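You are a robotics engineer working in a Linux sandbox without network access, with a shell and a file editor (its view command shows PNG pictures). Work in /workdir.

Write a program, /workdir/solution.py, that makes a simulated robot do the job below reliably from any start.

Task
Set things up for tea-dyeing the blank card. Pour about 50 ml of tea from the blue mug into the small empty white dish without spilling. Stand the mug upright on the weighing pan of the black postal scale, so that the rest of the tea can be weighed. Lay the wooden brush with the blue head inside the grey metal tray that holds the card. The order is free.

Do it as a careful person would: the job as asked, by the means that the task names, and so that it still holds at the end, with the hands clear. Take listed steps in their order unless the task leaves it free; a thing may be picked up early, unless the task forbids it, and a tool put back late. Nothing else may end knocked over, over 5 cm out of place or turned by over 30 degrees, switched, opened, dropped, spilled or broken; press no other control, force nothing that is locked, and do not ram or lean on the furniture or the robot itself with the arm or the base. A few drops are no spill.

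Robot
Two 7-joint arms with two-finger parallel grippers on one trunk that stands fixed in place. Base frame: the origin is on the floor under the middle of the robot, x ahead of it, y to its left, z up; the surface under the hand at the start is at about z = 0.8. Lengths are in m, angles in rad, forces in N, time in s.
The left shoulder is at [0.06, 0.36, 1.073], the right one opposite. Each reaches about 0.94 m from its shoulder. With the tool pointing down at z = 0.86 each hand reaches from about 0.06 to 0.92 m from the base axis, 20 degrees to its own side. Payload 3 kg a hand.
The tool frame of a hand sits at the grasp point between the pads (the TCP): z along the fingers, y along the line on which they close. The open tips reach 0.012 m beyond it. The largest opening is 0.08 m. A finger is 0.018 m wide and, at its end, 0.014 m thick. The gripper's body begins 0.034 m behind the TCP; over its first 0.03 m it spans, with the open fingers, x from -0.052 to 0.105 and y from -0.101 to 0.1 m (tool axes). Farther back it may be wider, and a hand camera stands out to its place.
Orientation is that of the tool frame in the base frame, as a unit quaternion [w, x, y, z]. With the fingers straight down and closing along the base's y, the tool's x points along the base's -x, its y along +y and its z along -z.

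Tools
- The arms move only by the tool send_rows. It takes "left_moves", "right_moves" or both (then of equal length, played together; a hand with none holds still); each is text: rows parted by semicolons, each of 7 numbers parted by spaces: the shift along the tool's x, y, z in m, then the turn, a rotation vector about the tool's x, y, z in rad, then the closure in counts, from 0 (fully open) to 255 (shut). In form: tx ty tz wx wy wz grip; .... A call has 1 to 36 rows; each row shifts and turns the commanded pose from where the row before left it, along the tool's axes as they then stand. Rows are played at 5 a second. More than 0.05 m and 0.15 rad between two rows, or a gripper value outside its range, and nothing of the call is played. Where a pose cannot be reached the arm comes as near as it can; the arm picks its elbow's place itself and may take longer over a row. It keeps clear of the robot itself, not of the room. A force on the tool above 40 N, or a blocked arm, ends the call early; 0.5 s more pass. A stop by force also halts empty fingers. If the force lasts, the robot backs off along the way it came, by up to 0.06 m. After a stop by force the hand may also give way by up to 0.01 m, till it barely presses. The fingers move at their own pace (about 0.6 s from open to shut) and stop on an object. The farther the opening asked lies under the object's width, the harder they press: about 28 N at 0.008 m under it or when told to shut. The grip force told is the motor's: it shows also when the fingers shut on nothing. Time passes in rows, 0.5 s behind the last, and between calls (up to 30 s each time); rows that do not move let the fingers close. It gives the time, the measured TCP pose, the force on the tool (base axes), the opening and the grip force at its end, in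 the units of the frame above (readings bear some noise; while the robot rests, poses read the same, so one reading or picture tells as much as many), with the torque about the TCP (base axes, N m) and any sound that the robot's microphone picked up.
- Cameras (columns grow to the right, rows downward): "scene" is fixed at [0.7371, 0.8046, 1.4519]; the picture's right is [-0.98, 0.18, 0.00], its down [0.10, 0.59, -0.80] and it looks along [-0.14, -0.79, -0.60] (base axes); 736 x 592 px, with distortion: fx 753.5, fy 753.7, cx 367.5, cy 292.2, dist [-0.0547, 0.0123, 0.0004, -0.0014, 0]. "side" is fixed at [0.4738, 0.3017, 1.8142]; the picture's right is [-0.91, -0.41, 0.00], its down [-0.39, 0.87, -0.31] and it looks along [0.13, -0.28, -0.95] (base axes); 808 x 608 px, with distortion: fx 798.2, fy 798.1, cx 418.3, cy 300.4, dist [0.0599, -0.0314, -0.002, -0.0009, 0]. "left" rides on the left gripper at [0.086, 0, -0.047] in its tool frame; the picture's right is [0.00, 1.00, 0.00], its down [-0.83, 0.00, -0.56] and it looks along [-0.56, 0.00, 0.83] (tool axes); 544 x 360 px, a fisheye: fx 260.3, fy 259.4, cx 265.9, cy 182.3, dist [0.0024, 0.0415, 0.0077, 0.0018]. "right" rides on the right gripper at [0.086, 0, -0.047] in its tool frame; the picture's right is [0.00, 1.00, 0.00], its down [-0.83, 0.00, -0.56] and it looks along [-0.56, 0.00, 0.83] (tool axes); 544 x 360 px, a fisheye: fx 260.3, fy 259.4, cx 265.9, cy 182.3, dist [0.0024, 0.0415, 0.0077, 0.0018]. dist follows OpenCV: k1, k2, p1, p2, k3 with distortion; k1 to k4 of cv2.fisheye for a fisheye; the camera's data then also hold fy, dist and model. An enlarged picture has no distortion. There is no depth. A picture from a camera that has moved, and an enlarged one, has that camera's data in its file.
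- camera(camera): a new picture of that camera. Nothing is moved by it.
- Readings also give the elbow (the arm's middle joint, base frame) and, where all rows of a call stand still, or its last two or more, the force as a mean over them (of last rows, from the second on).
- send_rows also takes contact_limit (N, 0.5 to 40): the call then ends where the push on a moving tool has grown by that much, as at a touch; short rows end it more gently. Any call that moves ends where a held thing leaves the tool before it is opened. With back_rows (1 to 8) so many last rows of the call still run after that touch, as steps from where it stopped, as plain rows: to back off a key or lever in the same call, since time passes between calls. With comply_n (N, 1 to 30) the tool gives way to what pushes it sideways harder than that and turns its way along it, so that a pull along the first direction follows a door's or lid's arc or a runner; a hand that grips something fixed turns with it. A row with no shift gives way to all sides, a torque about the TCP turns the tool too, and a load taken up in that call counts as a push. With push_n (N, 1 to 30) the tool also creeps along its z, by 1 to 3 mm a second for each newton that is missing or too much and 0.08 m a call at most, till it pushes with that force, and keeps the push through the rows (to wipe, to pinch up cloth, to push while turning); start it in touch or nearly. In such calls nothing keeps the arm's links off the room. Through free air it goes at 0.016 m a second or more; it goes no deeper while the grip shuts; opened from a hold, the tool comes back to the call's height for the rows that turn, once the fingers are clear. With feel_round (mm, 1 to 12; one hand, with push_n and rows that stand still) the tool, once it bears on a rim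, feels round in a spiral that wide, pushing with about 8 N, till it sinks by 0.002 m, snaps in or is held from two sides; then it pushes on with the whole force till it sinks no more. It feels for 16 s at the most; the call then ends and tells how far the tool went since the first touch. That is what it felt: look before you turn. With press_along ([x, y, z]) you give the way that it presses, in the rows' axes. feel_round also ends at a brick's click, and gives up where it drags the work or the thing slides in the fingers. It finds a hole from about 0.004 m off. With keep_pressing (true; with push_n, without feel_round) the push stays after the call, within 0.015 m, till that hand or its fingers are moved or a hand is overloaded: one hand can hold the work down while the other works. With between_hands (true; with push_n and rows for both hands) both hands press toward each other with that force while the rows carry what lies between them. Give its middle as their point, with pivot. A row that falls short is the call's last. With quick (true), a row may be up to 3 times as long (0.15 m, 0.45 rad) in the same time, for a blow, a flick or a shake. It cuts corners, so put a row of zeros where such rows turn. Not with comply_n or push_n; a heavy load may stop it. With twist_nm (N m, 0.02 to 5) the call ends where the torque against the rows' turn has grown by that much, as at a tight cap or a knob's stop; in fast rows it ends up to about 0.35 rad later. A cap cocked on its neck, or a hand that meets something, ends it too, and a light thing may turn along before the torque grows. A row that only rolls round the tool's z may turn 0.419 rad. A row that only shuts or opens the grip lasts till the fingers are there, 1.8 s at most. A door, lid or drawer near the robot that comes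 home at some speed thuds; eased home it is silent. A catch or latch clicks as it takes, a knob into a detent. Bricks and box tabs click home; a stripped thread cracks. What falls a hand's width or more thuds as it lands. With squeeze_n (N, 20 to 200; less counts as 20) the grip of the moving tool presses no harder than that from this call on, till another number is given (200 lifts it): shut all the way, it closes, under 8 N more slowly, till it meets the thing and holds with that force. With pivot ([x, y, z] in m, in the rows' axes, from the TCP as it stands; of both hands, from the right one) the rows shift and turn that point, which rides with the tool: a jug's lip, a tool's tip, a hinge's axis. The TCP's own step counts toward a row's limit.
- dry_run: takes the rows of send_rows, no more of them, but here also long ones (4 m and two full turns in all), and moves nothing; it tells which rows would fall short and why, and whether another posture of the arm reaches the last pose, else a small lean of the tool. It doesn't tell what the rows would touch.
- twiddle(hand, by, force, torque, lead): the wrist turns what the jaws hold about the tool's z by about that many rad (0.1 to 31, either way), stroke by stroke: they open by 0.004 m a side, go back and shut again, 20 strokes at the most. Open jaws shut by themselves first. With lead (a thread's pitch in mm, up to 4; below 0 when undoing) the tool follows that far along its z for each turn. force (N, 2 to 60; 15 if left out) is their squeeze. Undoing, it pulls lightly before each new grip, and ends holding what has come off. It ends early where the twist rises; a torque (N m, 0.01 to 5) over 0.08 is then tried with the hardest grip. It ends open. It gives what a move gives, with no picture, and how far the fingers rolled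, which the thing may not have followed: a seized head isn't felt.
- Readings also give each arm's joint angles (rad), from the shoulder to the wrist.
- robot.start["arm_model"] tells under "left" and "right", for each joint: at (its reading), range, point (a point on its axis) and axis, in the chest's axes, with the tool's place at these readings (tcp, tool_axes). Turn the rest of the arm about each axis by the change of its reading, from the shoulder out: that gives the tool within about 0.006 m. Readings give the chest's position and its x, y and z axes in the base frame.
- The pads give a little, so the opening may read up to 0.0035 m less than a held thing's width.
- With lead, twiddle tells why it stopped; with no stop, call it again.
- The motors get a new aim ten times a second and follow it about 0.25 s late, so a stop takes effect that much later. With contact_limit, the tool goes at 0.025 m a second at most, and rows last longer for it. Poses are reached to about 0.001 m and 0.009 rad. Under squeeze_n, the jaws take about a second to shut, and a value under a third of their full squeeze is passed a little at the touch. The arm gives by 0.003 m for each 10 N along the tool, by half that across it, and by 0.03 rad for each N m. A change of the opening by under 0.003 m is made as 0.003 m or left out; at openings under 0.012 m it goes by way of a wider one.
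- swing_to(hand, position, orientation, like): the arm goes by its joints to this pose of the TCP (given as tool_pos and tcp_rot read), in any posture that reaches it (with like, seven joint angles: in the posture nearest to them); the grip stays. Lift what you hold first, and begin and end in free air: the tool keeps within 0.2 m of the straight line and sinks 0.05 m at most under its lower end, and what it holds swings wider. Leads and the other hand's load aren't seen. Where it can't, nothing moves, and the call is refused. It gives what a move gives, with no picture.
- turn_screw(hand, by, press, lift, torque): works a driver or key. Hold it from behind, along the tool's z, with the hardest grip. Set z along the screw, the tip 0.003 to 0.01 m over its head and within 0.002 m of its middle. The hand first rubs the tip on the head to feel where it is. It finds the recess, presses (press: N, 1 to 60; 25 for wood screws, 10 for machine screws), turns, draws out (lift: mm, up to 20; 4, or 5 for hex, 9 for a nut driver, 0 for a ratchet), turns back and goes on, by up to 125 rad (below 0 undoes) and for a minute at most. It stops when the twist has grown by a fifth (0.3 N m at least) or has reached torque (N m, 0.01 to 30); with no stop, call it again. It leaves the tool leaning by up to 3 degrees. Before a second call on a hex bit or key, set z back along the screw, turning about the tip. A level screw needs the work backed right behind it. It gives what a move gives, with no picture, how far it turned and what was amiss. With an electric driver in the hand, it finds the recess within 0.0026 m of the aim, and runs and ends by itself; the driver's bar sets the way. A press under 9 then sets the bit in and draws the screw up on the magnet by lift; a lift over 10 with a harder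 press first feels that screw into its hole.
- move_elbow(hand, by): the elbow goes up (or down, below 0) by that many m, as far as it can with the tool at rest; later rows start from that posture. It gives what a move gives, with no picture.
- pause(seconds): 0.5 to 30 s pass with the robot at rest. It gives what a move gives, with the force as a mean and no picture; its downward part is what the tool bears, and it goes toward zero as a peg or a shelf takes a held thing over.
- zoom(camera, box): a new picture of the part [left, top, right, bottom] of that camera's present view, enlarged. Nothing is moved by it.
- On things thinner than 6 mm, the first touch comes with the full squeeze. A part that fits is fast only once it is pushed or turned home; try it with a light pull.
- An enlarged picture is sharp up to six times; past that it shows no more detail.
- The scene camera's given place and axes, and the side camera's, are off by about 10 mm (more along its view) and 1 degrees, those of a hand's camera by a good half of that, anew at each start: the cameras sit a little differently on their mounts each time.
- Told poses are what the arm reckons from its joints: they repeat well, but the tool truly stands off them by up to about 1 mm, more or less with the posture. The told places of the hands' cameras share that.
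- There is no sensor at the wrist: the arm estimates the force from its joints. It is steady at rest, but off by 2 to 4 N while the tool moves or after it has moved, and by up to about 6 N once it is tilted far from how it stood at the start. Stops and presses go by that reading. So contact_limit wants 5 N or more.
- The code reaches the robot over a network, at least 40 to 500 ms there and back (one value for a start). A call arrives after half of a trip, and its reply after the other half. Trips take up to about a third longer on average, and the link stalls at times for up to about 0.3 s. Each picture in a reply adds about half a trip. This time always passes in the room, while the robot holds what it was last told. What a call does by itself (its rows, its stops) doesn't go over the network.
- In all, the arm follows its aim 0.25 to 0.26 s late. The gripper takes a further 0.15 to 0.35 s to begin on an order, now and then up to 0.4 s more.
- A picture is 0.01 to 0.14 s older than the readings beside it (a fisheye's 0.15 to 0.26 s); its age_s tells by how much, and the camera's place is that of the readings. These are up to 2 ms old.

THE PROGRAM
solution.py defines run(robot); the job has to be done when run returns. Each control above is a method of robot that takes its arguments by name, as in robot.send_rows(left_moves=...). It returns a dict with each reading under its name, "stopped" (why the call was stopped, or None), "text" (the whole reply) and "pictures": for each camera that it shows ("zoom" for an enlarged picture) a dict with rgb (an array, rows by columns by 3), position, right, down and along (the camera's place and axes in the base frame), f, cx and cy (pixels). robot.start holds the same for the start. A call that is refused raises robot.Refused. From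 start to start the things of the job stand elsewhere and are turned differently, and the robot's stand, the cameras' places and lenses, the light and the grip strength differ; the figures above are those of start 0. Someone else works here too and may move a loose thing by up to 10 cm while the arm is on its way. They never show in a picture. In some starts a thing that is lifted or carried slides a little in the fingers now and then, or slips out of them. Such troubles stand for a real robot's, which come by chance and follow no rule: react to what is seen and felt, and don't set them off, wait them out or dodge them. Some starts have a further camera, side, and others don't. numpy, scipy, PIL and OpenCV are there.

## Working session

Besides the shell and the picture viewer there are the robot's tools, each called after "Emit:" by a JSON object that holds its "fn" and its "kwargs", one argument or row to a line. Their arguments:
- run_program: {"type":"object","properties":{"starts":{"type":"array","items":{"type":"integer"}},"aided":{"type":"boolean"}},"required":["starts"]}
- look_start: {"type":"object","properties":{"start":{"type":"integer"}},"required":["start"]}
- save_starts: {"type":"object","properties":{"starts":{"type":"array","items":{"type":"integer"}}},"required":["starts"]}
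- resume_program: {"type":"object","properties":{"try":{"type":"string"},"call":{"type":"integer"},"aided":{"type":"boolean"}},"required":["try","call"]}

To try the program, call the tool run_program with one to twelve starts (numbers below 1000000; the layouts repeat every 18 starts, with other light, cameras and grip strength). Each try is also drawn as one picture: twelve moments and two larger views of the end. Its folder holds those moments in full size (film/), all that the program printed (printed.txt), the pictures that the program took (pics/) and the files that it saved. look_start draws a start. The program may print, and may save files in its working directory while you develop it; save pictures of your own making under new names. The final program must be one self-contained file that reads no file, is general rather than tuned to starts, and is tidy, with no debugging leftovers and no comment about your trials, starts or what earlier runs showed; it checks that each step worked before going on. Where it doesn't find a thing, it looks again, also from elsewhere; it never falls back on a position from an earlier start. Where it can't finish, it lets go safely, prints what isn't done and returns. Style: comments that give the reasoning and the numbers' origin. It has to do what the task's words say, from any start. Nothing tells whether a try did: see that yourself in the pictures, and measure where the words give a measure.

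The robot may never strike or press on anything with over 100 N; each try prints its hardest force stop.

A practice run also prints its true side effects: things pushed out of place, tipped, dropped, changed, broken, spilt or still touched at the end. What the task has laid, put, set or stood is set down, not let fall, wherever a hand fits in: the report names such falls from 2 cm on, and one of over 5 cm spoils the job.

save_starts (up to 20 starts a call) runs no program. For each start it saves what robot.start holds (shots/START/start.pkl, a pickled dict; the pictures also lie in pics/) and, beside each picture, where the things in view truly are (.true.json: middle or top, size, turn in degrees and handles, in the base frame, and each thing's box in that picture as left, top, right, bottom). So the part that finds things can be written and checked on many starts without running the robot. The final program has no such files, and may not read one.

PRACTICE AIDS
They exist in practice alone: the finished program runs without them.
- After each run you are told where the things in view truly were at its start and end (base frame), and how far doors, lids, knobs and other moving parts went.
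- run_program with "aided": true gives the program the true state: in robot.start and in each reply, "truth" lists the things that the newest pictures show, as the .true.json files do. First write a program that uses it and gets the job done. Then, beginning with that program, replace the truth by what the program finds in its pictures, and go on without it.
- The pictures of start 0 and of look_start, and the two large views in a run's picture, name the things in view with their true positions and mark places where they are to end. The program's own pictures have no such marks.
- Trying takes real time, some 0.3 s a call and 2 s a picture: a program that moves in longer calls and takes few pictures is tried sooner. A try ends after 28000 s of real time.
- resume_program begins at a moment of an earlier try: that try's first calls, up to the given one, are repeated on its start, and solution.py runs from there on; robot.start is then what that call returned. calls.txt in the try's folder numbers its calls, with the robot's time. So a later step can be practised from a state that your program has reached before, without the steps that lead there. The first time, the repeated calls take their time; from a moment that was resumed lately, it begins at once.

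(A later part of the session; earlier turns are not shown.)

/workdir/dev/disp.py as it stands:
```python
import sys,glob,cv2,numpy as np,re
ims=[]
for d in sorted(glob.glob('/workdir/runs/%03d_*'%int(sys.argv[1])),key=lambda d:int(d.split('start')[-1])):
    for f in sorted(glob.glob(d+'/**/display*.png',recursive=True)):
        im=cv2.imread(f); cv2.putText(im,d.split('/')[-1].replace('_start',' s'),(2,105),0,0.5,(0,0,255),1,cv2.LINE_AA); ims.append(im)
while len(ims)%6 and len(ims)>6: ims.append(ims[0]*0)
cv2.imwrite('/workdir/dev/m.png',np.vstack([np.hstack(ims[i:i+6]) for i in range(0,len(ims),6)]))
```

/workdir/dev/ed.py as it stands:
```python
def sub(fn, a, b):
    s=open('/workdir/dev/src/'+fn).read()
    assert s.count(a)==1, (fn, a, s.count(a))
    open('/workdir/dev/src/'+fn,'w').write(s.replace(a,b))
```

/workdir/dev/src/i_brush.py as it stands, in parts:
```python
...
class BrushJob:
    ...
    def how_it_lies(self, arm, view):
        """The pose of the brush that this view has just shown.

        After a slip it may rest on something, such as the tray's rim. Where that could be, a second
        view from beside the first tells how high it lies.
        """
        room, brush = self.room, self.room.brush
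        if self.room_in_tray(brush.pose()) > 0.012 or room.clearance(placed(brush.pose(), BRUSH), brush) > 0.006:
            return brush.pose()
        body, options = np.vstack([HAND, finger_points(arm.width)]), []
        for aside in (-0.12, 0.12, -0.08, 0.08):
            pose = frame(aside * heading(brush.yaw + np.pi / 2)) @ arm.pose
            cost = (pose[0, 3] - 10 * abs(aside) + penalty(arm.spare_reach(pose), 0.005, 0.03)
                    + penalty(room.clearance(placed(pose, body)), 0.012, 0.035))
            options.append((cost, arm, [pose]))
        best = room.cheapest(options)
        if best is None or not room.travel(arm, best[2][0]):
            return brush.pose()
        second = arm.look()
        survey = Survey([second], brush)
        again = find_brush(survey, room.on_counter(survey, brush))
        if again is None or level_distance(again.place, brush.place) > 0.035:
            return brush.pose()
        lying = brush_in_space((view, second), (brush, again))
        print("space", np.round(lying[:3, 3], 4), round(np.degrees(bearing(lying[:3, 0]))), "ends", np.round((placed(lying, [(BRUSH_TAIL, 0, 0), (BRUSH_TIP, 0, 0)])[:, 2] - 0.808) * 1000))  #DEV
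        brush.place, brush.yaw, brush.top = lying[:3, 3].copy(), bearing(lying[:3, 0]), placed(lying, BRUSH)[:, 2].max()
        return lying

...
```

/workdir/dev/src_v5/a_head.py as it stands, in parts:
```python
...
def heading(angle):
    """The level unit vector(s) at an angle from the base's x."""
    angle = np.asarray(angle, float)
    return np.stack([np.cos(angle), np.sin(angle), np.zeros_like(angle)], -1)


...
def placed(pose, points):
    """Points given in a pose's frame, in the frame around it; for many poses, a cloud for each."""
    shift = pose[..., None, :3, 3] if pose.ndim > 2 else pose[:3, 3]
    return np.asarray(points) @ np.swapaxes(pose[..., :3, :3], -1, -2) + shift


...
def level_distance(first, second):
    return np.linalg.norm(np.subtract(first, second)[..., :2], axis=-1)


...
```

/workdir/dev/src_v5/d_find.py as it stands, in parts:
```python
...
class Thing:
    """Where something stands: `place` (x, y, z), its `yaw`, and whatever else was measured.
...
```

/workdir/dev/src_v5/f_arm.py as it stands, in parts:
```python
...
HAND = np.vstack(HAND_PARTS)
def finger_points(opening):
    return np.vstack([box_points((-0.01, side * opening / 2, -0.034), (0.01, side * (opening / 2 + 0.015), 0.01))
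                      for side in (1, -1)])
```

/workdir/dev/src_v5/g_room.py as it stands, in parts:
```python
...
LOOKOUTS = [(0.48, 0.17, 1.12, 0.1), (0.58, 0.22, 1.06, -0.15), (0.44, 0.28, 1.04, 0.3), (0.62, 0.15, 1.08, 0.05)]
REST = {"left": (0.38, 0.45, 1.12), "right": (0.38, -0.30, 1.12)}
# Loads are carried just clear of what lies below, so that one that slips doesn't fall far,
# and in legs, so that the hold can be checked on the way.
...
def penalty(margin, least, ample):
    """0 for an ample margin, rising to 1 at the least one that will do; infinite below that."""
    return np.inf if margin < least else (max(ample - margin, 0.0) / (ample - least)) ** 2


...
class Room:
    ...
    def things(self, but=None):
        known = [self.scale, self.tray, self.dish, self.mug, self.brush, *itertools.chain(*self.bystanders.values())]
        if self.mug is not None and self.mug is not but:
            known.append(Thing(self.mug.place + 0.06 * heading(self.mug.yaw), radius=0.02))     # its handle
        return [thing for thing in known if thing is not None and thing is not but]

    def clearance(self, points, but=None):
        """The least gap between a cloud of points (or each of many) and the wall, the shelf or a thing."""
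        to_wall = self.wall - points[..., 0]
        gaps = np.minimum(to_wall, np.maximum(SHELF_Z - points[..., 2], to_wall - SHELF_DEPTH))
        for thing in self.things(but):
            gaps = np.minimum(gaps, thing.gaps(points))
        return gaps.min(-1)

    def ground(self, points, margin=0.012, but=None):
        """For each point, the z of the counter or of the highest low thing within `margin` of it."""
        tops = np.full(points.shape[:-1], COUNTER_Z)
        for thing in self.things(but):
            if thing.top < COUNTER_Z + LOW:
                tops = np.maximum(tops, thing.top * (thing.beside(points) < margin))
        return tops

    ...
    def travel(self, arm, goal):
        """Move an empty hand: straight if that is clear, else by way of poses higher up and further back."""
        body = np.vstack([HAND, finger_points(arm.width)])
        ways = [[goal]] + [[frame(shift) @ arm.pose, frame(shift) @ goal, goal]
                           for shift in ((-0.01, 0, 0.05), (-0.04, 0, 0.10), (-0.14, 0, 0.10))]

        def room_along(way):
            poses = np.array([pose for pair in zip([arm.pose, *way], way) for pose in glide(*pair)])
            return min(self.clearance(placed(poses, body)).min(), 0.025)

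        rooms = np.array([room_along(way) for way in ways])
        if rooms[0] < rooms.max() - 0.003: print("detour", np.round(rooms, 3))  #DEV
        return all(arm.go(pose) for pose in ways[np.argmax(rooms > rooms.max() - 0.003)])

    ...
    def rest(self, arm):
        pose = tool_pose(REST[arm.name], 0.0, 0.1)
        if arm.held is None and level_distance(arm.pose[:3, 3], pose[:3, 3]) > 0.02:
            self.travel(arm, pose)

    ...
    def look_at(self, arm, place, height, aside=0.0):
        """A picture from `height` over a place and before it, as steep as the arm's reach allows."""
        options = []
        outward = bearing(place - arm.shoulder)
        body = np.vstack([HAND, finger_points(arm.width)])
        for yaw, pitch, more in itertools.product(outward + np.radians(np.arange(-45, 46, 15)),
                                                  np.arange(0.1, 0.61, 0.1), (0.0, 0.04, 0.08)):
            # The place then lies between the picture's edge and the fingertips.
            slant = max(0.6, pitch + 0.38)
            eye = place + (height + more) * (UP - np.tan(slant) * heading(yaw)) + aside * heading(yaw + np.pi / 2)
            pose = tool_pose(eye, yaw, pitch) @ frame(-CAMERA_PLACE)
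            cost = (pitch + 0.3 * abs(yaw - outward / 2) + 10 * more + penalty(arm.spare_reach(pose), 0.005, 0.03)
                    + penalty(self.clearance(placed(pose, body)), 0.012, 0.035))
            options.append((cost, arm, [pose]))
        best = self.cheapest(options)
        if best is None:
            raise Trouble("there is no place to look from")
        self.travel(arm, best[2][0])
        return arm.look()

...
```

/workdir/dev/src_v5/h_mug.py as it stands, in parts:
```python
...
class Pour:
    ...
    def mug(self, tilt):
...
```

Emit:
{"fn": "run_program", "kwargs": {
  "starts": [4,1,9]
}}

```text
start 4: the program ran to its end; ended at 726 s after 425 calls; force stops 1, the hardest at 40 N; side effects: paste brush was let fall 2 cm into its place; picture: runs/038_start4/film.png
truly, at the start (base frame, m): mug middle [0.81, -0.167, 0.847], turned 153.0 degrees; dye dish middle [0.53, 0.045, 0.815], turned -90.0 degrees; postal scale pan top [0.578, 0.185, 0.818], turned -90.0 degrees; paste brush middle [0.71, -0.215, 0.806], turned -90.0 degrees; dyeing tray top [0.56, -0.135, 0.802], turned -90.0 degrees; spray bottle trigger middle [0.78, -0.354, 0.98], turned to -0.0 degrees (shut 0.0, open 20.0); postal scale middle [0.56, 0.185, 0.809], turned -90.0 degrees; sponge middle [0.54, -0.35, 0.816]; postal scale tare button middle [0.474, 0.13, 0.819], slid to -0.0 (shut 0.0, open 0.002); spray bottle middle [0.78, -0.385, 0.912], turned -90.0 degrees; wax pellet middle [0.579, 0.401, 0.805], turned -39.0 degrees; wax pellet middle [0.601, 0.404, 0.805], turned 29.0 degrees; dyeing tray middle [0.56, -0.135, 0.807], turned -90.0 degrees; blank dyeing card middle [0.56, -0.135, 0.802], turned -87.0 degrees; wax pellet middle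 [0.619, 0.406, 0.805], turned 97.0 degrees; paste tin middle [0.79, 0.265, 0.811], turned -90.0 degrees
truly, at the end (base frame, m): mug middle [0.816, -0.166, 0.847], turned 148.0 degrees; dye dish middle [0.53, 0.045, 0.815], turned -90.0 degrees; postal scale pan top [0.578, 0.185, 0.818], turned -90.0 degrees; paste brush middle [0.669, -0.198, 0.813], turned -102.0 degrees; dyeing tray top [0.559, -0.135, 0.802], turned -90.0 degrees; bee seal die middle [0.5, 0.51, 0.844], turned -90.0 degrees; sponge middle [0.54, -0.35, 0.816]; wax pellet middle [0.581, 0.423, 0.805], turned -56.0 degrees; wax pellet middle [0.583, 0.442, 0.805], turned -73.0 degrees; wax pellet middle [0.584, 0.457, 0.805], turned -90.0 degrees; wax pellet middle [0.579, 0.401, 0.805], turned -39.0 degrees; stone tile middle [0.51, 0.62, 0.804], turned -90.0 degrees; wax pellet middle [0.597, 0.454, 0.805], turned -22.0 degrees; wax pellet middle [0.597, 0.439, 0.805], turned -5.0 degrees; wax pellet middle [0.599, 0.424, 0.805], turned 12.0 degrees; wax pellet tray middle [0.6, 0.43, 0.806], turned -90.0 degrees
truly, parts that move: spray bottle trigger turns from 0 (shut) to 20 (open) degrees: -0 at the start, -0 to -0 on the way, -0 at the end; postal scale tare button slides from 0 (shut) to 2 (open) mm: -0 at the start, -0 to -0 on the way, -0 at the end; right supply cupboard door turns from 0 (shut) to 108 (open) degrees: 0 at the start, 0 to 0 on the way, 0 at the end
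Not done: the brush is not in the tray

start 1: the program ran to its end; ended at 108 s after 67 calls; force stops 0; side effects: none; picture: runs/038_start1/film.png
truly, at the start (base frame, m): mug middle [0.811, 0.073, 0.847], turned 141.0 degrees; dye dish middle [0.547, 0.121, 0.815], turned -163.0 degrees; postal scale pan top [0.578, 0.276, 0.818], turned -90.0 degrees; paste brush middle [0.77, -0.126, 0.806], turned -97.0 degrees; dyeing tray top [0.569, -0.109, 0.802], turned -97.0 degrees; spray bottle trigger middle [0.78, -0.264, 0.98], turned to -0.0 degrees (shut 0.0, open 20.0); postal scale tare button middle [0.474, 0.221, 0.819], slid to -0.0 (shut 0.0, open 0.002); sponge middle [0.54, -0.35, 0.816]; dyeing tray middle [0.569, -0.109, 0.807], turned -97.0 degrees; blank dyeing card middle [0.569, -0.109, 0.802], turned -94.0 degrees; postal scale middle [0.56, 0.276, 0.809], turned -90.0 degrees; spray bottle middle [0.78, -0.295, 0.912], turned -90.0 degrees; wax pellet middle [0.579, 0.401, 0.805], turned -39.0 degrees; wax pellet middle [0.601, 0.404, 0.805], turned 29.0 degrees; wax pellet middle [0.581, 0.423, 0.805], turned -56.0 degrees; wax pellet middle [0.619, 0.406, 0.805], turned 97.0 degrees
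truly, at the end (base frame, m): mug middle [0.811, 0.073, 0.847], turned 141.0 degrees; dye dish middle [0.547, 0.121, 0.815], turned -163.0 degrees; postal scale pan top [0.578, 0.276, 0.818], turned -90.0 degrees; paste brush middle [0.56, -0.121, 0.808], turned -120.0 degrees; dyeing tray top [0.569, -0.109, 0.802], turned -97.0 degrees; bee seal die middle [0.5, 0.51, 0.844], turned -90.0 degrees; sponge middle [0.54, -0.35, 0.816]; wax pellet middle [0.581, 0.423, 0.805], turned -56.0 degrees; wax pellet middle [0.579, 0.401, 0.805], turned -39.0 degrees; stone tile middle [0.51, 0.62, 0.804], turned -90.0 degrees; wax pellet middle [0.597, 0.454, 0.805], turned -22.0 degrees; wax pellet middle [0.597, 0.439, 0.805], turned -5.0 degrees; wax pellet middle [0.599, 0.424, 0.805], turned 12.0 degrees; wax pellet tray middle [0.6, 0.43, 0.806], turned -90.0 degrees; wax pellet middle [0.601, 0.404, 0.805], turned 29.0 degrees; postal scale tare button middle [0.474, 0.221, 0.819], slid to -0.0 (shut 0.0, open 0.002)
truly, parts that move: spray bottle trigger turns from 0 (shut) to 20 (open) degrees: -0 at the start, -0 to -0 on the way, -0 at the end; postal scale tare button slides from 0 (shut) to 2 (open) mm: -0 at the start, -0 to -0 on the way, -0 at the end; right supply cupboard door turns from 0 (shut) to 108 (open) degrees: 0 at the start, 0 to 0 on the way, 0 at the end

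start 9: the program ran to its end; ended at 107 s after 72 calls; force stops 0; side effects: none; picture: runs/038_start9/film.png
truly, at the start (base frame, m): mug middle [0.799, 0.152, 0.847], turned 73.0 degrees; dye dish middle [0.58, 0.144, 0.815], turned -90.0 degrees; postal scale pan top [0.628, 0.284, 0.818], turned -90.0 degrees; paste brush middle [0.769, -0.072, 0.806], turned 78.0 degrees; dyeing tray top [0.621, -0.175, 0.802], turned 88.0 degrees; spray bottle trigger middle [0.83, -0.255, 0.98], turned to -0.0 degrees (shut 0.0, open 20.0); dyeing tray middle [0.621, -0.175, 0.807], turned 88.0 degrees; blank dyeing card middle [0.621, -0.175, 0.802], turned 91.0 degrees; postal scale tare button middle [0.524, 0.229, 0.819], slid to -0.0 (shut 0.0, open 0.002); spray bottle middle [0.83, -0.286, 0.912], turned -90.0 degrees; postal scale middle [0.61, 0.284, 0.809], turned -90.0 degrees; sponge middle [0.59, -0.35, 0.816]; bee seal die middle [0.55, 0.51, 0.844], turned -90.0 degrees; wax pellet middle [0.629, 0.401, 0.805], turned -39.0 degrees; wax pellet middle [0.651, 0.404, 0.805], turned 29.0 degrees; wax pellet middle [0.631, 0.423, 0.805], turned -56.0 degrees
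truly, at the end (base frame, m): mug middle [0.799, 0.152, 0.847], turned 73.0 degrees; dye dish middle [0.58, 0.144, 0.815], turned -90.0 degrees; postal scale pan top [0.628, 0.284, 0.818], turned -90.0 degrees; paste brush middle [0.621, -0.172, 0.808], turned 64.0 degrees; dyeing tray top [0.621, -0.175, 0.802], turned 88.0 degrees; bee seal die middle [0.55, 0.51, 0.844], turned -90.0 degrees; sponge middle [0.59, -0.35, 0.816]; postal scale tare button middle [0.524, 0.229, 0.819], slid to -0.0 (shut 0.0, open 0.002); stone tile middle [0.56, 0.62, 0.804], turned -90.0 degrees; wax pellet middle [0.631, 0.423, 0.805], turned -56.0 degrees; wax pellet middle [0.629, 0.401, 0.805], turned -39.0 degrees; wax pellet middle [0.647, 0.454, 0.805], turned -22.0 degrees; wax pellet middle [0.647, 0.439, 0.805], turned -5.0 degrees; wax pellet middle [0.649, 0.424, 0.805], turned 12.0 degrees; wax pellet tray middle [0.65, 0.43, 0.806], turned -90.0 degrees; dyeing tray middle [0.621, -0.175, 0.807], turned 88.0 degrees
truly, parts that move: spray bottle trigger turns from 0 (shut) to 20 (open) degrees: -0 at the start, -0 to -0 on the way, -0 at the end; postal scale tare button slides from 0 (shut) to 2 (open) mm: -0 at the start, -0 to -0 on the way, -0 at the end; right supply cupboard door turns from 0 (shut) to 108 (open) degrees: 0 at the start, 0 to 0 on the way, 0 at the end
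```

```bash
cd /workdir/dev; sed -n '/DROP/,$p' /workdir/runs/038_start4/log.txt | grep -v "^leg\|hangs\|^wall\|^again tray\|^left_\|^there\|^shows\|^detour" | sed 's/array//;s/the force on the tool changed by as much as was asked; the commanded pose now lies on the row.s line, as far along as t//' | cut -c1-200 | head -70
```

```text
DROP 0.015
lay [ 0.662  -0.1961  0.8501] 0.0 [0.5, 0.1, 0.5]
laid [ 0.6689 -0.1958  0.808 ] -99 -0.049
again brush (([ 0.6689, -0.1968,  0.808 ]), -101, 1.88)
space [ 0.6652 -0.1967  0.8135] -104 ends [ 0. 11.]
slide right 0.26 [ 0.046 -0.039  0.   ] [ 0.673 -0.197  0.827] yaw 0 pitch 0.1
stopped right 74.9 stopped in row 6 (right hand):  [ 0.6737 -0.1971  0.8321] [-0.4, 0.2, 0.6]
slid [ 0.0453 -0.0384  0.0012] [-0.2, -0.6, 0.0]
laid [ 0.6717 -0.1971  0.808 ] -99 -0.0532
again brush (([ 0.6727, -0.1963,  0.808 ]), -101, 1.87)
space [ 0.6705 -0.1965  0.8115] -103 ends [0. 7.]
grasp right 2.9 [ 0.687 -0.128  0.816] yaw -83 pitch 0.43 0.05 along -0.07
stopped right 103.9 stopped in row 3 (right hand):  [ 0.687  -0.1273  0.828 ] [1.1, -1.5, 1.8]
touch [0.0003 0.0009 0.0119] 0.006 [1.1, -1.5, 1.8]
laid [ 0.6718 -0.1977  0.808 ] -99 -0.0545
again brush (([ 0.6726, -0.1954,  0.808 ]), -101, 1.87)
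space [ 0.6699 -0.1962  0.812 ] -103 ends [0. 8.]
grasp right 2.9 [ 0.686 -0.128  0.816] yaw -83 pitch 0.44 0.05 along -0.07
missed right 133.8 [ 0.686 -0.128  0.824] [ 0.0015 -0.0003  0.003  -0.0071  0.0082  0.0018] t: 133.8
stopped right 135.5 stopped in row 4 (right hand):  [ 0.6866 -0.128   0.8278] [0.2, -0.9, 2.3]
touch [-0.0002 -0.0001  0.0118] 0.006 [1.8, -1.1, 0.2]
laid [ 0.6708 -0.1975  0.808 ] -99 -0.0547
again brush (([ 0.6721, -0.1963,  0.808 ]), -101, 1.88)
space [ 0.6696 -0.1967  0.8118] -103 ends [0. 8.]
slide right 0.3 [ 0.03  -0.052  0.   ] [ 0.675 -0.197  0.826] yaw 0 pitch 0.25
stopped right 167.2 stopped in row 5 (right hand):  [ 0.6749 -0.1972  0.8325] [0.2, 1.2, 1.4]
slid [ 0.0294 -0.0523  0.0027] [0.9, -0.4, -0.3]
laid [ 0.6708 -0.1973  0.808 ] -99 -0.0542
again brush (([ 0.6724, -0.1962,  0.808 ]), -101, 1.88)
dry right hand would fall short: row 1, 2, 3 (row 1: joint 1, 7 at its end (1 is at the shoulder); short by 0.017 m and 0.244 rad; another posture of the arm reache
grasp left 3.23 [ 0.685 -0.127  0.815] yaw -81 pitch 0.3 0.05 along -0.07
stopped left 198.1 stopped in row 3 (left hand): h [ 0.6859 -0.1279  0.8289] [-0.2, 1.1, 1.9]
touch [ 0.0007 -0.0005  0.0143] 0.006 [-0.2, 1.1, 1.9]
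missed left 208.3 [ 0.421 -0.113  1.145] [ 0.0019 -0.0038 -0.0036  0.0038 -0.0015  0.013 ] t: 208.3
stopped left 209.7 stopped in row 3 (left hand): the force on the tool passed its limit at 40 N (the readings are from after the stop); the commanded pose is now the mea [ 0.4343 -0.1122  1.1181] [0.5
laid [ 0.6722 -0.2012  0.808 ] -100 -0.0559
again brush (([ 0.6724, -0.1964,  0.808 ]), -100, 1.88)
space [ 0.6704 -0.1964  0.8112] -102 ends [0. 6.]
grasp right 2.99 [ 0.685 -0.128  0.816] yaw -82 pitch 0.43 0.05 along -0.07
stopped right 234.1 stopped in row 3 (right hand):  [ 0.6853 -0.1272  0.8285] [1.2, -1.7, 0.6]
touch [-0.0001  0.0006  0.0125] 0.006 [1.2, -1.7, 0.6]
laid [ 0.6713 -0.1975  0.808 ] -99 -0.0523
again brush (([ 0.6725, -0.1965,  0.808 ]), -100, 1.89)
space [ 0.6705 -0.1965  0.8113] -103 ends [0. 7.]
slide right 0.32 [ 0.03  -0.052  0.   ] [ 0.676 -0.196  0.826] yaw 0 pitch 0.25
stopped right 264.1 stopped in row 5 (right hand):  [ 0.6765 -0.1962  0.8318] [0.5, 0.5, -0.1]
slid [ 0.0306 -0.0514  0.0028] [-0.8, 0.4, 0.3]
laid [ 0.6712 -0.1984  0.808 ] -99 -0.0533
again brush (([ 0.6725, -0.1965,  0.808 ]), -100, 1.88)
space [ 0.6706 -0.1963  0.8111] -103 ends [0. 6.]
grasp right 1.98 [ 0.686 -0.128  0.814] yaw 77 pitch 0.03 0.042 along -0.07
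stopped right 311.5 stopped in row 1 (right hand):  [ 0.6868 -0.1278  0.85  ] [-0.1, -0.4, -1.0]
touch [0.0008 0.0001 0.0365] 0.006 [-0.1, -0.4, -1.0]
laid [ 0.6711 -0.1983  0.808 ] -99 -0.0522
again brush (([ 0.6726, -0.1962,  0.808 ]), -100, 1.87)
space [ 0.6709 -0.1962  0.8108] -103 ends [0. 6.]
grasp right 2.0 [ 0.686 -0.128  0.813] yaw 77 pitch 0.03 0.042 along -0.07
stopped right 335.6 stopped in row 1 (right hand):  [ 0.6866 -0.1276  0.8496] [-1.3, -0.5, 1.2]
touch [0.0004 0.0002 0.0362] 0.006 [-1.3, -0.5, 1.2]
laid [ 0.6713 -0.1969  0.808 ] -99 -0.0526
again brush (([ 0.6727, -0.1959,  0.808 ]), -100, 1.88)
space [ 0.6708 -0.1961  0.8109] -103 ends [0. 6.]
slide right 0.17 [ 0.03  -0.052  0.   ] [ 0.678 -0.199  0.824] yaw -20 pitch 0.1
stopped right 360.0 stopped in row 4 (right hand):  [ 0.678  -0.1989  0.8319] [0.7, -1.3, 0.2]
slid [ 0.0304 -0.0518  0.0043] [0.6, -0.4, -1.2]
laid [ 0.6711 -0.1977  0.808 ] -99 -0.0528
again brush (([ 0.6725, -0.1964,  0.808 ]), -100, 1.88)
space [ 0.6707 -0.1965  0.8109] -103 ends [0. 6.]
grasp right 1.98 [ 0.686 -0.128  0.813] yaw 77 pitch 0.03 0.042 along -0.07
stopped right 386.9 stopped in row 1 (right hand):  [ 0.6857 -0.1271  0.8496] [1.3, -0.2, -1.1]
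```

```bash
cd /workdir/dev; grep "^wall" /workdir/runs/038_start4/log.txt | cut -c1-220; grep -n "20[5-9]\.\|21[0-2]\." /workdir/runs/038_start4/calls.txt | cut -c1-200 | head
```

```text
wall 0.880 scale (0.558 0.182 0) tray (0.558 -0.140 -90) dish None mug (0.826 -0.178 156) brush (0.708 -0.219 -89) ['purple(0.775 -0.394 0)', 'green(0.537 -0.351 0)', 'red(0.600 0.423 0)']
wall 0.880 scale (0.556 0.182 0) tray (0.554 -0.136 -92) dish None mug (0.826 -0.178 -20) brush (0.671 -0.199 -100) ['purple(0.770 -0.386 0)', 'green(0.536 -0.350 0)', 'red(0.599 0.419 0)']
wall 0.880 scale (0.558 0.182 0) tray (0.556 -0.136 -91) dish None mug (0.830 -0.178 -20) brush (0.671 -0.200 -100) ['purple(0.770 -0.386 0)', 'green(0.536 -0.351 0)', 'red(0.600 0.422 0)']
wall 0.880 scale (0.554 0.182 0) tray (0.556 -0.136 -90) dish None mug (0.830 -0.177 -20) brush (0.671 -0.201 -99) ['purple(0.770 -0.386 0)', 'green(0.537 -0.351 0)', 'red(0.598 0.420 0)']
117:117 208.3 s send_rows
118:118 209.7 s send_rows
119:119 210.1 s camera
```

```bash
cd /workdir/dev; python3 - <<'E'
from ed import sub
sub('g_room.py','''            known.append(Thing(self.mug.place + 0.06 * heading(self.mug.yaw), radius=0.02))     # its handle
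''','''            # Its handle, on either side: straight before the body and straight behind it look alike.
            known.append(Thing(self.mug.place, self.mug.yaw, (0.12, 0.0), 0.02))
''')
sub('g_room.py','''REST = {"left": (0.38, 0.45, 1.12), "right": (0.38, -0.30, 1.12)}
''','''# Where a hand waits, by its side; on the right the room ends sooner.
REST = {1: (0.38, 0.45, 1.12), -1: (0.38, -0.30, 1.12)}
''')
sub('g_room.py','REST[arm.name]','REST[arm.side]')
sub('g_room.py','''    def ground(self, points''','''    def room_round(self, arm, pose):
        """The least gap round an empty hand in a pose (or each of many), the waiting hand counted in."""
        points, other = placed(pose, np.vstack([HAND, finger_points(arm.width)])), REST[-arm.side]
        to_other = np.maximum(level_distance(points, other) - 0.115, other[2] - 0.02 - points[..., 2])
        return np.minimum(self.clearance(points), to_other.min(-1))

    def ground(self, points''')
sub('g_room.py','''        body = np.vstack([HAND, finger_points(arm.width)])
        ways =''','''        ways =''')
sub('g_room.py','min(self.clearance(placed(poses, body)).min(), 0.025)','min(self.room_round(arm, poses).min(), 0.025)')
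sub('g_room.py','''        body = np.vstack([HAND, finger_points(arm.width)])
        for yaw''','''        for yaw''')
sub('g_room.py','penalty(self.clearance(placed(pose, body)), 0.012, 0.035)','penalty(self.room_round(arm, pose), 0.012, 0.035)')
sub('i_brush.py','''        body, options = np.vstack([HAND, finger_points(arm.width)]), []
''','''        options = []
''')
sub('i_brush.py','penalty(room.clearance(placed(pose, body)), 0.012, 0.035)','penalty(room.room_round(arm, pose), 0.012, 0.035)')
E
grep -n "REST" src/*.py; ./x.sh droprim "DEVOPT.update(display=True)"
```

```text
src/g_room.py:7:REST = {1: (0.38, 0.45, 1.12), -1: (0.38, -0.30, 1.12)}
src/g_room.py:55:        points, other = placed(pose, np.vstack([HAND, finger_points(arm.width)])), REST[-arm.side]
src/g_room.py:158:        pose = tool_pose(REST[arm.side], 0.0, 0.1)
```

Emit:
{"fn": "run_program", "kwargs": {
  "starts": [4,5,13,15]
}}

```text
start 4: the program ran to its end; ended at 752 s after 435 calls; force stops 3, the hardest at 40 N; side effects: none; picture: runs/039_start4/film.png
truly, at the start (base frame, m): mug middle [0.81, -0.167, 0.847], turned 153.0 degrees; dye dish middle [0.53, 0.045, 0.815], turned -90.0 degrees; postal scale pan top [0.578, 0.185, 0.818], turned -90.0 degrees; paste brush middle [0.71, -0.215, 0.806], turned -90.0 degrees; dyeing tray top [0.56, -0.135, 0.802], turned -90.0 degrees; spray bottle trigger middle [0.78, -0.354, 0.98], turned to -0.0 degrees (shut 0.0, open 20.0); postal scale middle [0.56, 0.185, 0.809], turned -90.0 degrees; sponge middle [0.54, -0.35, 0.816]; postal scale tare button middle [0.474, 0.13, 0.819], slid to -0.0 (shut 0.0, open 0.002); spray bottle middle [0.78, -0.385, 0.912], turned -90.0 degrees; wax pellet middle [0.579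, 0.401, 0.805], turned -39.0 degrees; wax pellet middle [0.601, 0.404, 0.805], turned 29.0 degrees; dyeing tray middle [0.56, -0.135, 0.807], turned -90.0 degrees; blank dyeing card middle [0.56, -0.135, 0.802], turned -87.0 degrees; wax pellet middle [0.619, 0.406, 0.805], turned 97.0 degrees; paste tin middle [0.79, 0.265, 0.811], turned -90.0 degrees
truly, at the end (base frame, m): mug middle [0.561, 0.175, 0.865], turned -158.0 degrees; dye dish middle [0.53, 0.045, 0.815], turned -90.0 degrees; postal scale pan top [0.578, 0.185, 0.818], turned -90.0 degrees; paste brush middle [0.668, -0.147, 0.812], turned -96.0 degrees; dyeing tray top [0.56, -0.134, 0.802], turned -90.0 degrees; bee seal die middle [0.5, 0.51, 0.844], turned -90.0 degrees; sponge middle [0.54, -0.35, 0.816]; wax pellet middle [0.581, 0.423, 0.805], turned -56.0 degrees; wax pellet middle [0.583, 0.442, 0.805], turned -73.0 degrees; wax pellet middle [0.584, 0.457, 0.805], turned -90.0 degrees; wax pellet middle [0.579, 0.401, 0.805], turned -39.0 degrees; stone tile middle [0.51, 0.62, 0.804], turned -90.0 degrees; wax pellet middle [0.597, 0.454, 0.805], turned -22.0 degrees; wax pellet middle [0.597, 0.439, 0.805], turned -5.0 degrees; wax pellet middle [0.599, 0.424, 0.805], turned 12.0 degrees; wax pellet tray middle [0.6, 0.43, 0.806], turned -90.0 degrees
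truly, parts that move: spray bottle trigger turns from 0 (shut) to 20 (open) degrees: -0 at the start, -0 to -0 on the way, -0 at the end; postal scale tare button slides from 0 (shut) to 2 (open) mm: -0 at the start, -0 to -0 on the way, -0 at the end; right supply cupboard door turns from 0 (shut) to 108 (open) degrees: 0 at the start, 0 to 0 on the way, 0 at the end
Not done: the brush is not in the tray

start 5: the program ran to its end; ended at 222 s after 150 calls; force stops 0; side effects: none; picture: runs/039_start5/film.png
truly, at the start (base frame, m): mug middle [0.732, 0.075, 0.847], turned 96.0 degrees; dye dish middle [0.48, 0.136, 0.815], turned -90.0 degrees; postal scale pan top [0.528, 0.276, 0.818], turned -90.0 degrees; paste brush middle [0.728, -0.109, 0.806], turned 9.0 degrees; dyeing tray top [0.51, -0.044, 0.802], turned -90.0 degrees; spray bottle trigger middle [0.73, -0.264, 0.98], turned to -0.0 degrees (shut 0.0, open 20.0); spray bottle middle [0.73, -0.295, 0.912], turned -90.0 degrees; postal scale middle [0.51, 0.276, 0.809], turned -90.0 degrees; dyeing tray middle [0.51, -0.044, 0.807], turned -90.0 degrees; blank dyeing card middle [0.51, -0.044, 0.802], turned -87.0 degrees; postal scale tare button middle [0.424, 0.221, 0.819], slid to -0.0 (shut 0.0, open 0.002); wax pellet middle [0.529, 0.401, 0.805], turned -39.0 degrees; wax pellet middle [0.551, 0.404, 0.805], turned 29.0 degrees; wax pellet middle [0.569, 0.406, 0.805], turned 97.0 degrees; wax pellet middle [0.531, 0.423, 0.805], turned -56.0 degrees; wax pellet middle [0.549, 0.424, 0.805], turned 12.0 degrees
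truly, at the end (base frame, m): mug middle [0.515, 0.286, 0.865], turned 145.0 degrees; dye dish middle [0.483, 0.141, 0.815], turned -89.0 degrees; postal scale pan top [0.528, 0.276, 0.818], turned -90.0 degrees; paste brush middle [0.502, -0.038, 0.808], turned -65.0 degrees; dyeing tray top [0.51, -0.044, 0.802], turned -90.0 degrees; bee seal die middle [0.45, 0.51, 0.844], turned -90.0 degrees; sponge middle [0.49, -0.35, 0.816]; wax pellet middle [0.533, 0.442, 0.805], turned -73.0 degrees; wax pellet middle [0.531, 0.423, 0.805], turned -56.0 degrees; wax pellet middle [0.534, 0.457, 0.805], turned -90.0 degrees; wax pellet middle [0.529, 0.401, 0.805], turned -39.0 degrees; wax pellet middle [0.547, 0.454, 0.805], turned -22.0 degrees; wax pellet middle [0.547, 0.439, 0.805], turned -5.0 degrees; wax pellet middle [0.549, 0.424, 0.805], turned 12.0 degrees; wax pellet tray middle [0.55, 0.43, 0.806], turned -90.0 degrees; wax pellet middle [0.551, 0.404, 0.805], turned 29.0 degrees
truly, parts that move: spray bottle trigger turns from 0 (shut) to 20 (open) degrees: -0 at the start, -0 to -0 on the way, -0 at the end; postal scale tare button slides from 0 (shut) to 2 (open) mm: -0 at the start, -0 to -0 on the way, -0 at the end; right supply cupboard door turns from 0 (shut) to 108 (open) degrees: 0 at the start, 0 to 0 on the way, 0 at the end

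start 13: the program ran to its end; ended at 265 s after 192 calls; force stops 0; side effects: none; picture: runs/039_start13/film.png
truly, at the start (base frame, m): mug middle [0.788, 0.239, 0.847], turned 73.0 degrees; dye dish middle [0.53, 0.197, 0.815], turned -90.0 degrees; postal scale pan top [0.578, 0.337, 0.818], turned -90.0 degrees; paste brush middle [0.649, -0.293, 0.806], turned -97.0 degrees; dyeing tray top [0.56, 0.017, 0.802], turned -90.0 degrees; postal scale middle [0.56, 0.337, 0.809], turned -90.0 degrees; postal scale tare button middle [0.474, 0.282, 0.819], slid to -0.0 (shut 0.0, open 0.002); spray bottle trigger middle [0.78, -0.202, 0.98], turned to -0.0 degrees (shut 0.0, open 20.0); wax pellet middle [0.601, 0.454, 0.805], turned 29.0 degrees; wax pellet middle [0.582, 0.473, 0.805], turned -56.0 degrees; wax pellet middle [0.599, 0.474, 0.805], turned 12.0 degrees; wax pellet middle [0.621, 0.472, 0.805], turned 80.0 degrees; wax pellet tray middle [0.6, 0.48, 0.806], turned -90.0 degrees; wax pellet middle [0.583, 0.492, 0.805], turned -73.0 degrees; wax pellet middle [0.597, 0.489, 0.805], turned -5.0 degrees; bee seal die middle [0.5, 0.56, 0.844], turned -90.0 degrees
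truly, at the end (base frame, m): mug middle [0.561, 0.343, 0.865], turned 150.0 degrees; dye dish middle [0.53, 0.197, 0.815], turned -90.0 degrees; postal scale pan top [0.578, 0.337, 0.818], turned -90.0 degrees; paste brush middle [0.555, 0.026, 0.808], turned 116.0 degrees; dyeing tray top [0.56, 0.017, 0.802], turned -90.0 degrees; bee seal die middle [0.5, 0.56, 0.844], turned -90.0 degrees; sponge middle [0.54, -0.3, 0.816]; postal scale tare button middle [0.474, 0.282, 0.819], slid to -0.0 (shut 0.0, open 0.002); wax pellet middle [0.582, 0.473, 0.805], turned -56.0 degrees; postal scale middle [0.56, 0.337, 0.809], turned -90.0 degrees; wax pellet middle [0.597, 0.489, 0.805], turned -5.0 degrees; wax pellet tray middle [0.6, 0.48, 0.806], turned -90.0 degrees; stone tile middle [0.51, 0.67, 0.804], turned -90.0 degrees; wax warmer switch middle [0.639, 0.61, 0.822], turned to 8.0 degrees (shut 8.0, open -8.0); spray bottle trigger middle [0.78, -0.202, 0.98], turned to -0.0 degrees (shut 0.0, open 20.0)
truly, parts that move: postal scale tare button slides from 0 (shut) to 2 (open) mm: -0 at the start, -0 to -0 on the way, -0 at the end; spray bottle trigger turns from 0 (shut) to 20 (open) degrees: -0 at the start, -0 to -0 on the way, -0 at the end; right supply cupboard door turns from 0 (shut) to 108 (open) degrees: 0 at the start, 0 to 0 on the way, 0 at the end; wax warmer switch turns from 8 (shut) to -8 (open) degrees: 8 at the start, 8 to 8 on the way, 8 at the end

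start 15: the program ran to its end; ended at 204 s after 128 calls; force stops 0; side effects: none; picture: runs/039_start15/film.png
truly, at the start (base frame, m): mug middle [0.763, 0.085, 0.847], turned 168.0 degrees; dye dish middle [0.526, 0.08, 0.815], turned -90.0 degrees; postal scale pan top [0.574, 0.22, 0.818], turned -90.0 degrees; paste brush middle [0.706, -0.119, 0.806], turned 58.0 degrees; dyeing tray top [0.502, -0.14, 0.802], turned -101.0 degrees; postal scale middle [0.556, 0.22, 0.809], turned -90.0 degrees; spray bottle trigger middle [0.776, -0.319, 0.98], turned to -0.0 degrees (shut 0.0, open 20.0); postal scale tare button middle [0.47, 0.165, 0.819], slid to -0.0 (shut 0.0, open 0.002); dyeing tray middle [0.502, -0.14, 0.807], turned -101.0 degrees; blank dyeing card middle [0.502, -0.14, 0.802], turned -98.0 degrees; sponge middle [0.49, -0.35, 0.816]; wax pellet middle [0.551, 0.404, 0.805], turned 29.0 degrees; wax pellet middle [0.569, 0.406, 0.805], turned 97.0 degrees; wax pellet middle [0.529, 0.401, 0.805], turned -39.0 degrees; wax pellet middle [0.571, 0.422, 0.805], turned 80.0 degrees; wax pellet middle [0.549, 0.424, 0.805], turned 12.0 degrees
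truly, at the end (base frame, m): mug middle [0.558, 0.22, 0.865], turned 165.0 degrees; dye dish middle [0.526, 0.08, 0.815], turned -90.0 degrees; postal scale pan top [0.574, 0.22, 0.818], turned -90.0 degrees; paste brush middle [0.502, -0.142, 0.808], turned 54.0 degrees; dyeing tray top [0.502, -0.14, 0.802], turned -101.0 degrees; bee seal die middle [0.45, 0.51, 0.844], turned -90.0 degrees; sponge middle [0.49, -0.35, 0.816]; wax pellet middle [0.533, 0.442, 0.805], turned -73.0 degrees; wax pellet middle [0.531, 0.423, 0.805], turned -56.0 degrees; wax pellet middle [0.534, 0.457, 0.805], turned -90.0 degrees; wax pellet middle [0.529, 0.401, 0.805], turned -39.0 degrees; wax pellet middle [0.547, 0.454, 0.805], turned -22.0 degrees; wax pellet middle [0.547, 0.439, 0.805], turned -5.0 degrees; wax pellet middle [0.549, 0.424, 0.805], turned 12.0 degrees; wax pellet tray middle [0.55, 0.43, 0.806], turned -90.0 degrees; wax pellet middle [0.551, 0.404, 0.805], turned 29.0 degrees
truly, parts that move: spray bottle trigger turns from 0 (shut) to 20 (open) degrees: -0 at the start, -0 to -0 on the way, -0 at the end; postal scale tare button slides from 0 (shut) to 2 (open) mm: -0 at the start, -0 to -0 on the way, -0 at the end; right supply cupboard door turns from 0 (shut) to 108 (open) degrees: 0 at the start, 0 to 0 on the way, 0 at the end
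```

```bash
cd /workdir/dev; F='s/array//;s/the force on the tool changed by as much as was asked; the commanded pose now lies on the row.s line, as far along as t//'; sed -n '/DROP/,$p' /workdir/runs/039_start4/log.txt | grep -v "^leg\|hangs\|^wall\|^again tray\|^left_\|^there\|^shows\|^detour" | sed "$F" | cut -c1-200 | head -50; grep "40 N" /workdir/runs/039_start4/log.txt | cut -c1-250; echo; grep -v "^mugfit\|^rim\|^level" /workdir/runs/039_start5/log.txt | sed "$F" | cut -c1-160 | head -70; python3 disp.py 039
```

```text
DROP 0.027
lay [ 0.6739 -0.1083  0.8481] 0.0 [0.5, -0.2, -0.6]
laid [ 0.6677 -0.1445  0.808 ] -95 -0.0418
again brush (([ 0.6692, -0.148 ,  0.808 ]), -96, 1.88)
space [ 0.6684 -0.1475  0.8094] -98 ends [0. 3.]
slide right 0.1 [0.03 0.   0.  ] [ 0.676 -0.147  0.823] yaw 0 pitch 0.1
stopped right 369.5 stopped in row 5 (right hand):  [ 0.6777 -0.1476  0.8285] [0.2, -0.5, -0.4]
slid [0.0301 0.0002 0.0026] [-0.5, -0.8, -0.7]
laid [ 0.6682 -0.1445  0.808 ] -95 -0.0425
again brush (([ 0.67 , -0.148,  0.808]), -96, 1.88)
space [ 0.6685 -0.1474  0.8103] -98 ends [0. 5.]
slide right 0.1 [0.03 0.   0.  ] [ 0.676 -0.147  0.824] yaw 0 pitch 0.1
stopped right 396.5 stopped in row 5 (right hand):  [ 0.6764 -0.1477  0.8294] [0.8, -0.6, -0.5]
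slid [ 0.0297 -0.0003  0.0019] [0.5, -0.8, -0.2]
laid [ 0.6682 -0.1448  0.808 ] -94 -0.0422
again brush (([ 0.6701, -0.148 ,  0.808 ]), -95, 1.88)
space [ 0.669  -0.1478  0.8096] -97 ends [0. 3.]
slide right 0.1 [0.03 0.   0.  ] [ 0.677 -0.148  0.823] yaw 0 pitch 0.1
stopped right 423.5 stopped in row 5 (right hand):  [ 0.6777 -0.1478  0.8286] [1.7, -1.5, 0.0]
slid [0.03   0.0005 0.0016] [0.3, 0.4, -0.3]
laid [ 0.6686 -0.1452  0.808 ] -94 -0.0424
again brush (([ 0.6699, -0.1481,  0.808 ]), -96, 1.88)
space [ 0.6686 -0.1476  0.81  ] -98 ends [0. 4.]
slide right 0.1 [0.03 0.   0.  ] [ 0.676 -0.148  0.823] yaw 0 pitch 0.1
stopped right 450.6 stopped in row 5 (right hand):  [ 0.6764 -0.1476  0.8293] [0.7, 0.0, -0.7]
slid [0.0298 0.     0.0016] [1.6, 0.7, -0.1]
laid [ 0.6683 -0.1448  0.808 ] -94 -0.0421
again brush (([ 0.67  , -0.1476,  0.808 ]), -95, 1.88)
space [ 0.6694 -0.1472  0.809 ] -98 ends [0. 2.]
slide right 0.1 [0.03 0.   0.  ] [ 0.677 -0.147  0.822] yaw 0 pitch 0.1
stopped right 477.3 stopped in row 5 (right hand):  [ 0.6773 -0.1472  0.8285] [1.2, -1.0, 0.3]
slid [ 0.0301 -0.      0.0023] [0.6, -0.3, -0.2]
laid [ 0.6687 -0.145   0.808 ] -94 -0.0424
again brush (([ 0.6704, -0.1479,  0.808 ]), -95, 1.87)
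space [ 0.6701 -0.1474  0.8084] -97 ends [0. 1.]
grasp right 2.53 [ 0.679 -0.078  0.813] yaw 83 pitch 0.1 0.042 along -0.07
stopped right 504.4 stopped in row 3 (right hand):  [ 0.6794 -0.0782  0.8266] [0.8, -0.5, 1.9]
touch [ 0.0005 -0.0003  0.0131] -0.0148 [0.8, -0.5, 1.9]
laid [ 0.6687 -0.1455  0.808 ] -95 -0.0429
again brush (([ 0.6702, -0.148 ,  0.808 ]), -95, 1.88)
space [ 0.6695 -0.1475  0.8092] -97 ends [0. 2.]
slide right 0.1 [0.03 0.   0.  ] [ 0.677 -0.147  0.822] yaw 0 pitch 0.1
stopped right 543.5 stopped in row 5 (right hand):  [ 0.6779 -0.1473  0.8284] [1.3, -0.7, 0.4]
slid [ 0.0307 -0.0001  0.0023] [1.9, -2.1, -0.3]
laid [ 0.6685 -0.1454  0.808 ] -94 -0.042
again brush (([ 0.6705, -0.1474,  0.808 ]), -95, 1.87)
space [ 0.6704 -0.147   0.8083] -97 ends [0. 1.]
grasp right 2.58 [ 0.679 -0.077  0.814] yaw 83 pitch 0.2 0.042 along -0.07
stopped right 570.0 stopped in row 3 (right hand):  [ 0.6793 -0.0778  0.8275] [0.5, 0.1, 1.8]
touch [ 0.0005 -0.0003  0.0134] -0.0149 [0.5, 0.1, 1.8]
stopped right 129.5 stopped in row 5 (right hand): the force on the tool passed its limit at 40 N (the readings are from after the stop); the commanded pose is now the me [ 0.6924 -0.1491  0.8227] [-0.5, 1.0, 1.6]
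stopped right 198.2 stopped in row 5 (right hand): the force on the tool passed its limit at 40 N (the readings are from after the stop); the commanded pose is now the me [ 0.6942 -0.1498  0.8231] [0.7, 0.1, -0.1]
stopped right 267.3 stopped in row 5 (right hand): the force on the tool passed its limit at 40 N (the readings are from after the stop); the commanded pose is now the me [ 0.6949 -0.1471  0.8229] [-0.7, 0.0, -0.7]

THR 0.015
dish [0.48  0.137 0.83 ] 0.7 0.31 1.0
wall 0.832 scale (0.512 0.276 0) tray (0.510 -0.042 -90) dish (0.480 0.137 0) mug (0.737 0.057 96) brush (0.728 -0.109 9) ['purple(0.729 -0.292 0)', 'green(0.49
dish [0.5   0.116 0.83 ] 0.75 0.2 1.0
dish [0.499 0.172 0.83 ] -0.01 -0.03 0.62
pinch left 0.61 [0.702 0.041 0.879] [ 0.04 -0.09 -1.  ] True
again mug (([0.7372, 0.0583, 0.895 ]), 100, 0.78)
volume 181.0 poured 0.0
dish [0.48  0.141 0.83 ] 0.75 0.56 1.0
pinch left 0.31 [0.703 0.038 0.879] [ 0.05 -0.09 -1.  ] True
pinched 0.0048
  held 36.1 [-36.9   2.3 -15.5] [-1.9  1.1] 0.0048
leg 39.5 0.116 [ 0.61  -0.018  0.906] 0.0048
  held 39.5 [-37.1   2.1 -15.8] [0.2 0.2] 0.0048
leg 42.7 0.116 [ 0.508 -0.024  0.907] 0.0048
  held 42.7 [-36.9   2.3 -15.1] [-0.1  0. ] 0.0048
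leg 45.7 0.116 [0.418 0.024 0.922] 0.0048
  held 45.7 [-37.5   4.  -14.5] [-0.5  0.9] 0.0048
dish [0.482 0.149 0.83 ] 0.56 0.19 0.29
  held 50.9 [-37.    1.9 -15.5] [-37.8  -1.1] 0.0048
pour 50.9 [42.  60.5  1.5]
  held 60.4 [-37.2   2.3 -15.4] [0.3 0.3] 0.0046
leg 64.1 0.118 [0.47  0.138 0.922] 0.0048
  held 64.1 [-37.4   3.4 -14.8] [-0.2  0.4] 0.0048
leg 67.2 0.118 [0.52  0.239 0.91 ] 0.0046
  held 67.2 [-37.3   2.8 -15.7] [-0.2 -0.3] 0.0046
there [-0.002  0.     0.   ] 0.81 [-0.002  0.     0.   ] 0.81
stopped left 70.8 stopped in row 10 (left hand):  [0.52   0.2397 0.8977] [-0.7, 1.8, -2.4]
set [0.5292 0.2759 0.9134] [-0.7, 1.8, -2.4] 0.0046
again mug (([0.5298, 0.2775, 0.913 ]), 144, 0.84)
volume 132.1 poured 49.0
again scale (([0.51 , 0.276, 0.818]), 0, 0.7)
again brush (([ 0.7317, -0.1091,  0.808 ]), 9, 1.81)
space [ 0.7317 -0.1093  0.808 ] 9 ends [0. 0.]
grasp right 0.68 [ 0.717 -0.112  0.812] yaw 9 pitch 0.0 0.042 along -0.015
shows wood 24 0.0
again brush (([ 0.714 , -0.0261,  0.808 ]), 17, 1.78)
again brush (([ 0.7141, -0.0257,  0.808 ]), 17, 1.79)
grasp right 0.6 [ 0.7   -0.03   0.812] yaw 17 pitch 0.0 0.042 along -0.015
shows wood 24 1.0
shows blue 24 0.99
stopped right 112.2 stopped in row 9 (right hand):  [ 0.7005 -0.0301  0.8125] [-0.5, 0.5, 1.7]
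touch [0.0009 0.0001 0.0011] 0.006 [-0.2, 0.8, 0.8]
shut 0.0168
  lies [-5.  -0.5  0. ] 0.0 0.23
leg 119.5 0.018 [ 0.69  -0.03   0.848] 0.0168
  hangs 119.5 [0. 0. 1.] [-1.  0.] 0.25 0 0.0168
leg 121.6 0.018 [ 0.68  -0.03   0.849] 0.0168
  hangs 121.6 [0. 0. 1.] [-1.  0.] 0.25 0 0.0168
leg 123.9 0.018 [ 0.67  -0.03   0.848] 0.0168
  hangs 123.9 [0. 0. 1.] [-1.  0.] 0.23 0 0.0168
leg 126.0 0.018 [ 0.66  -0.03   0.848] 0.0168
  hangs 126.0 [0. 0. 1.] [-1.  0.] 0.24 0 0.0168
leg 128.2 0.018 [ 0.65  -0.03   0.849] 0.0168
  hangs 128.2 [0. 0. 1.] [-1.  0.] 0.23 0 0.0168
leg 130.4 0.018 [ 0.64  -0.031  0.849] 0.0168
  hangs 130.4 [0. 0. 1.] [-1.  0.] 0.24 0 0.0168
leg 132.4 0.018 [ 0.63  -0.03   0.848] 0.0168
  hangs 132.4 [0. 0. 0.] [-1.  0.] 0.21 -2 0.0168
leg 134.6 0.018 [ 0.621 -0.03   0.849] 0.0168
  hangs 134.6 [0. 0. 0.] [0. 0.] 0.24 0 0.0168
leg 136.7 0.018 [ 0.61  -0.03   0.849] 0.0168
  hangs 136.7 [0. 0. 0.] [0. 0.] 0.24 0 0.0168
leg 139.0 0.018 [ 0.601 -0.031  0.848] 0.0168
DROP 0.01
lay [ 0.6013 -0.0311  0.8479] 0.0 [-0.2, 1.3, 0.6]
again tray (([ 0.508, -0.05 ,  0.814]), -90, 0.8)
laid [ 0.6227 -0.0322  0.808 ] -28 -0.124
again brush (([ 0.6206, -0.0349,  0.808 ]), -27, 1.69)
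space [ 0.6123 -0.0366  0.8202] -24 ends [24.  0.]
```

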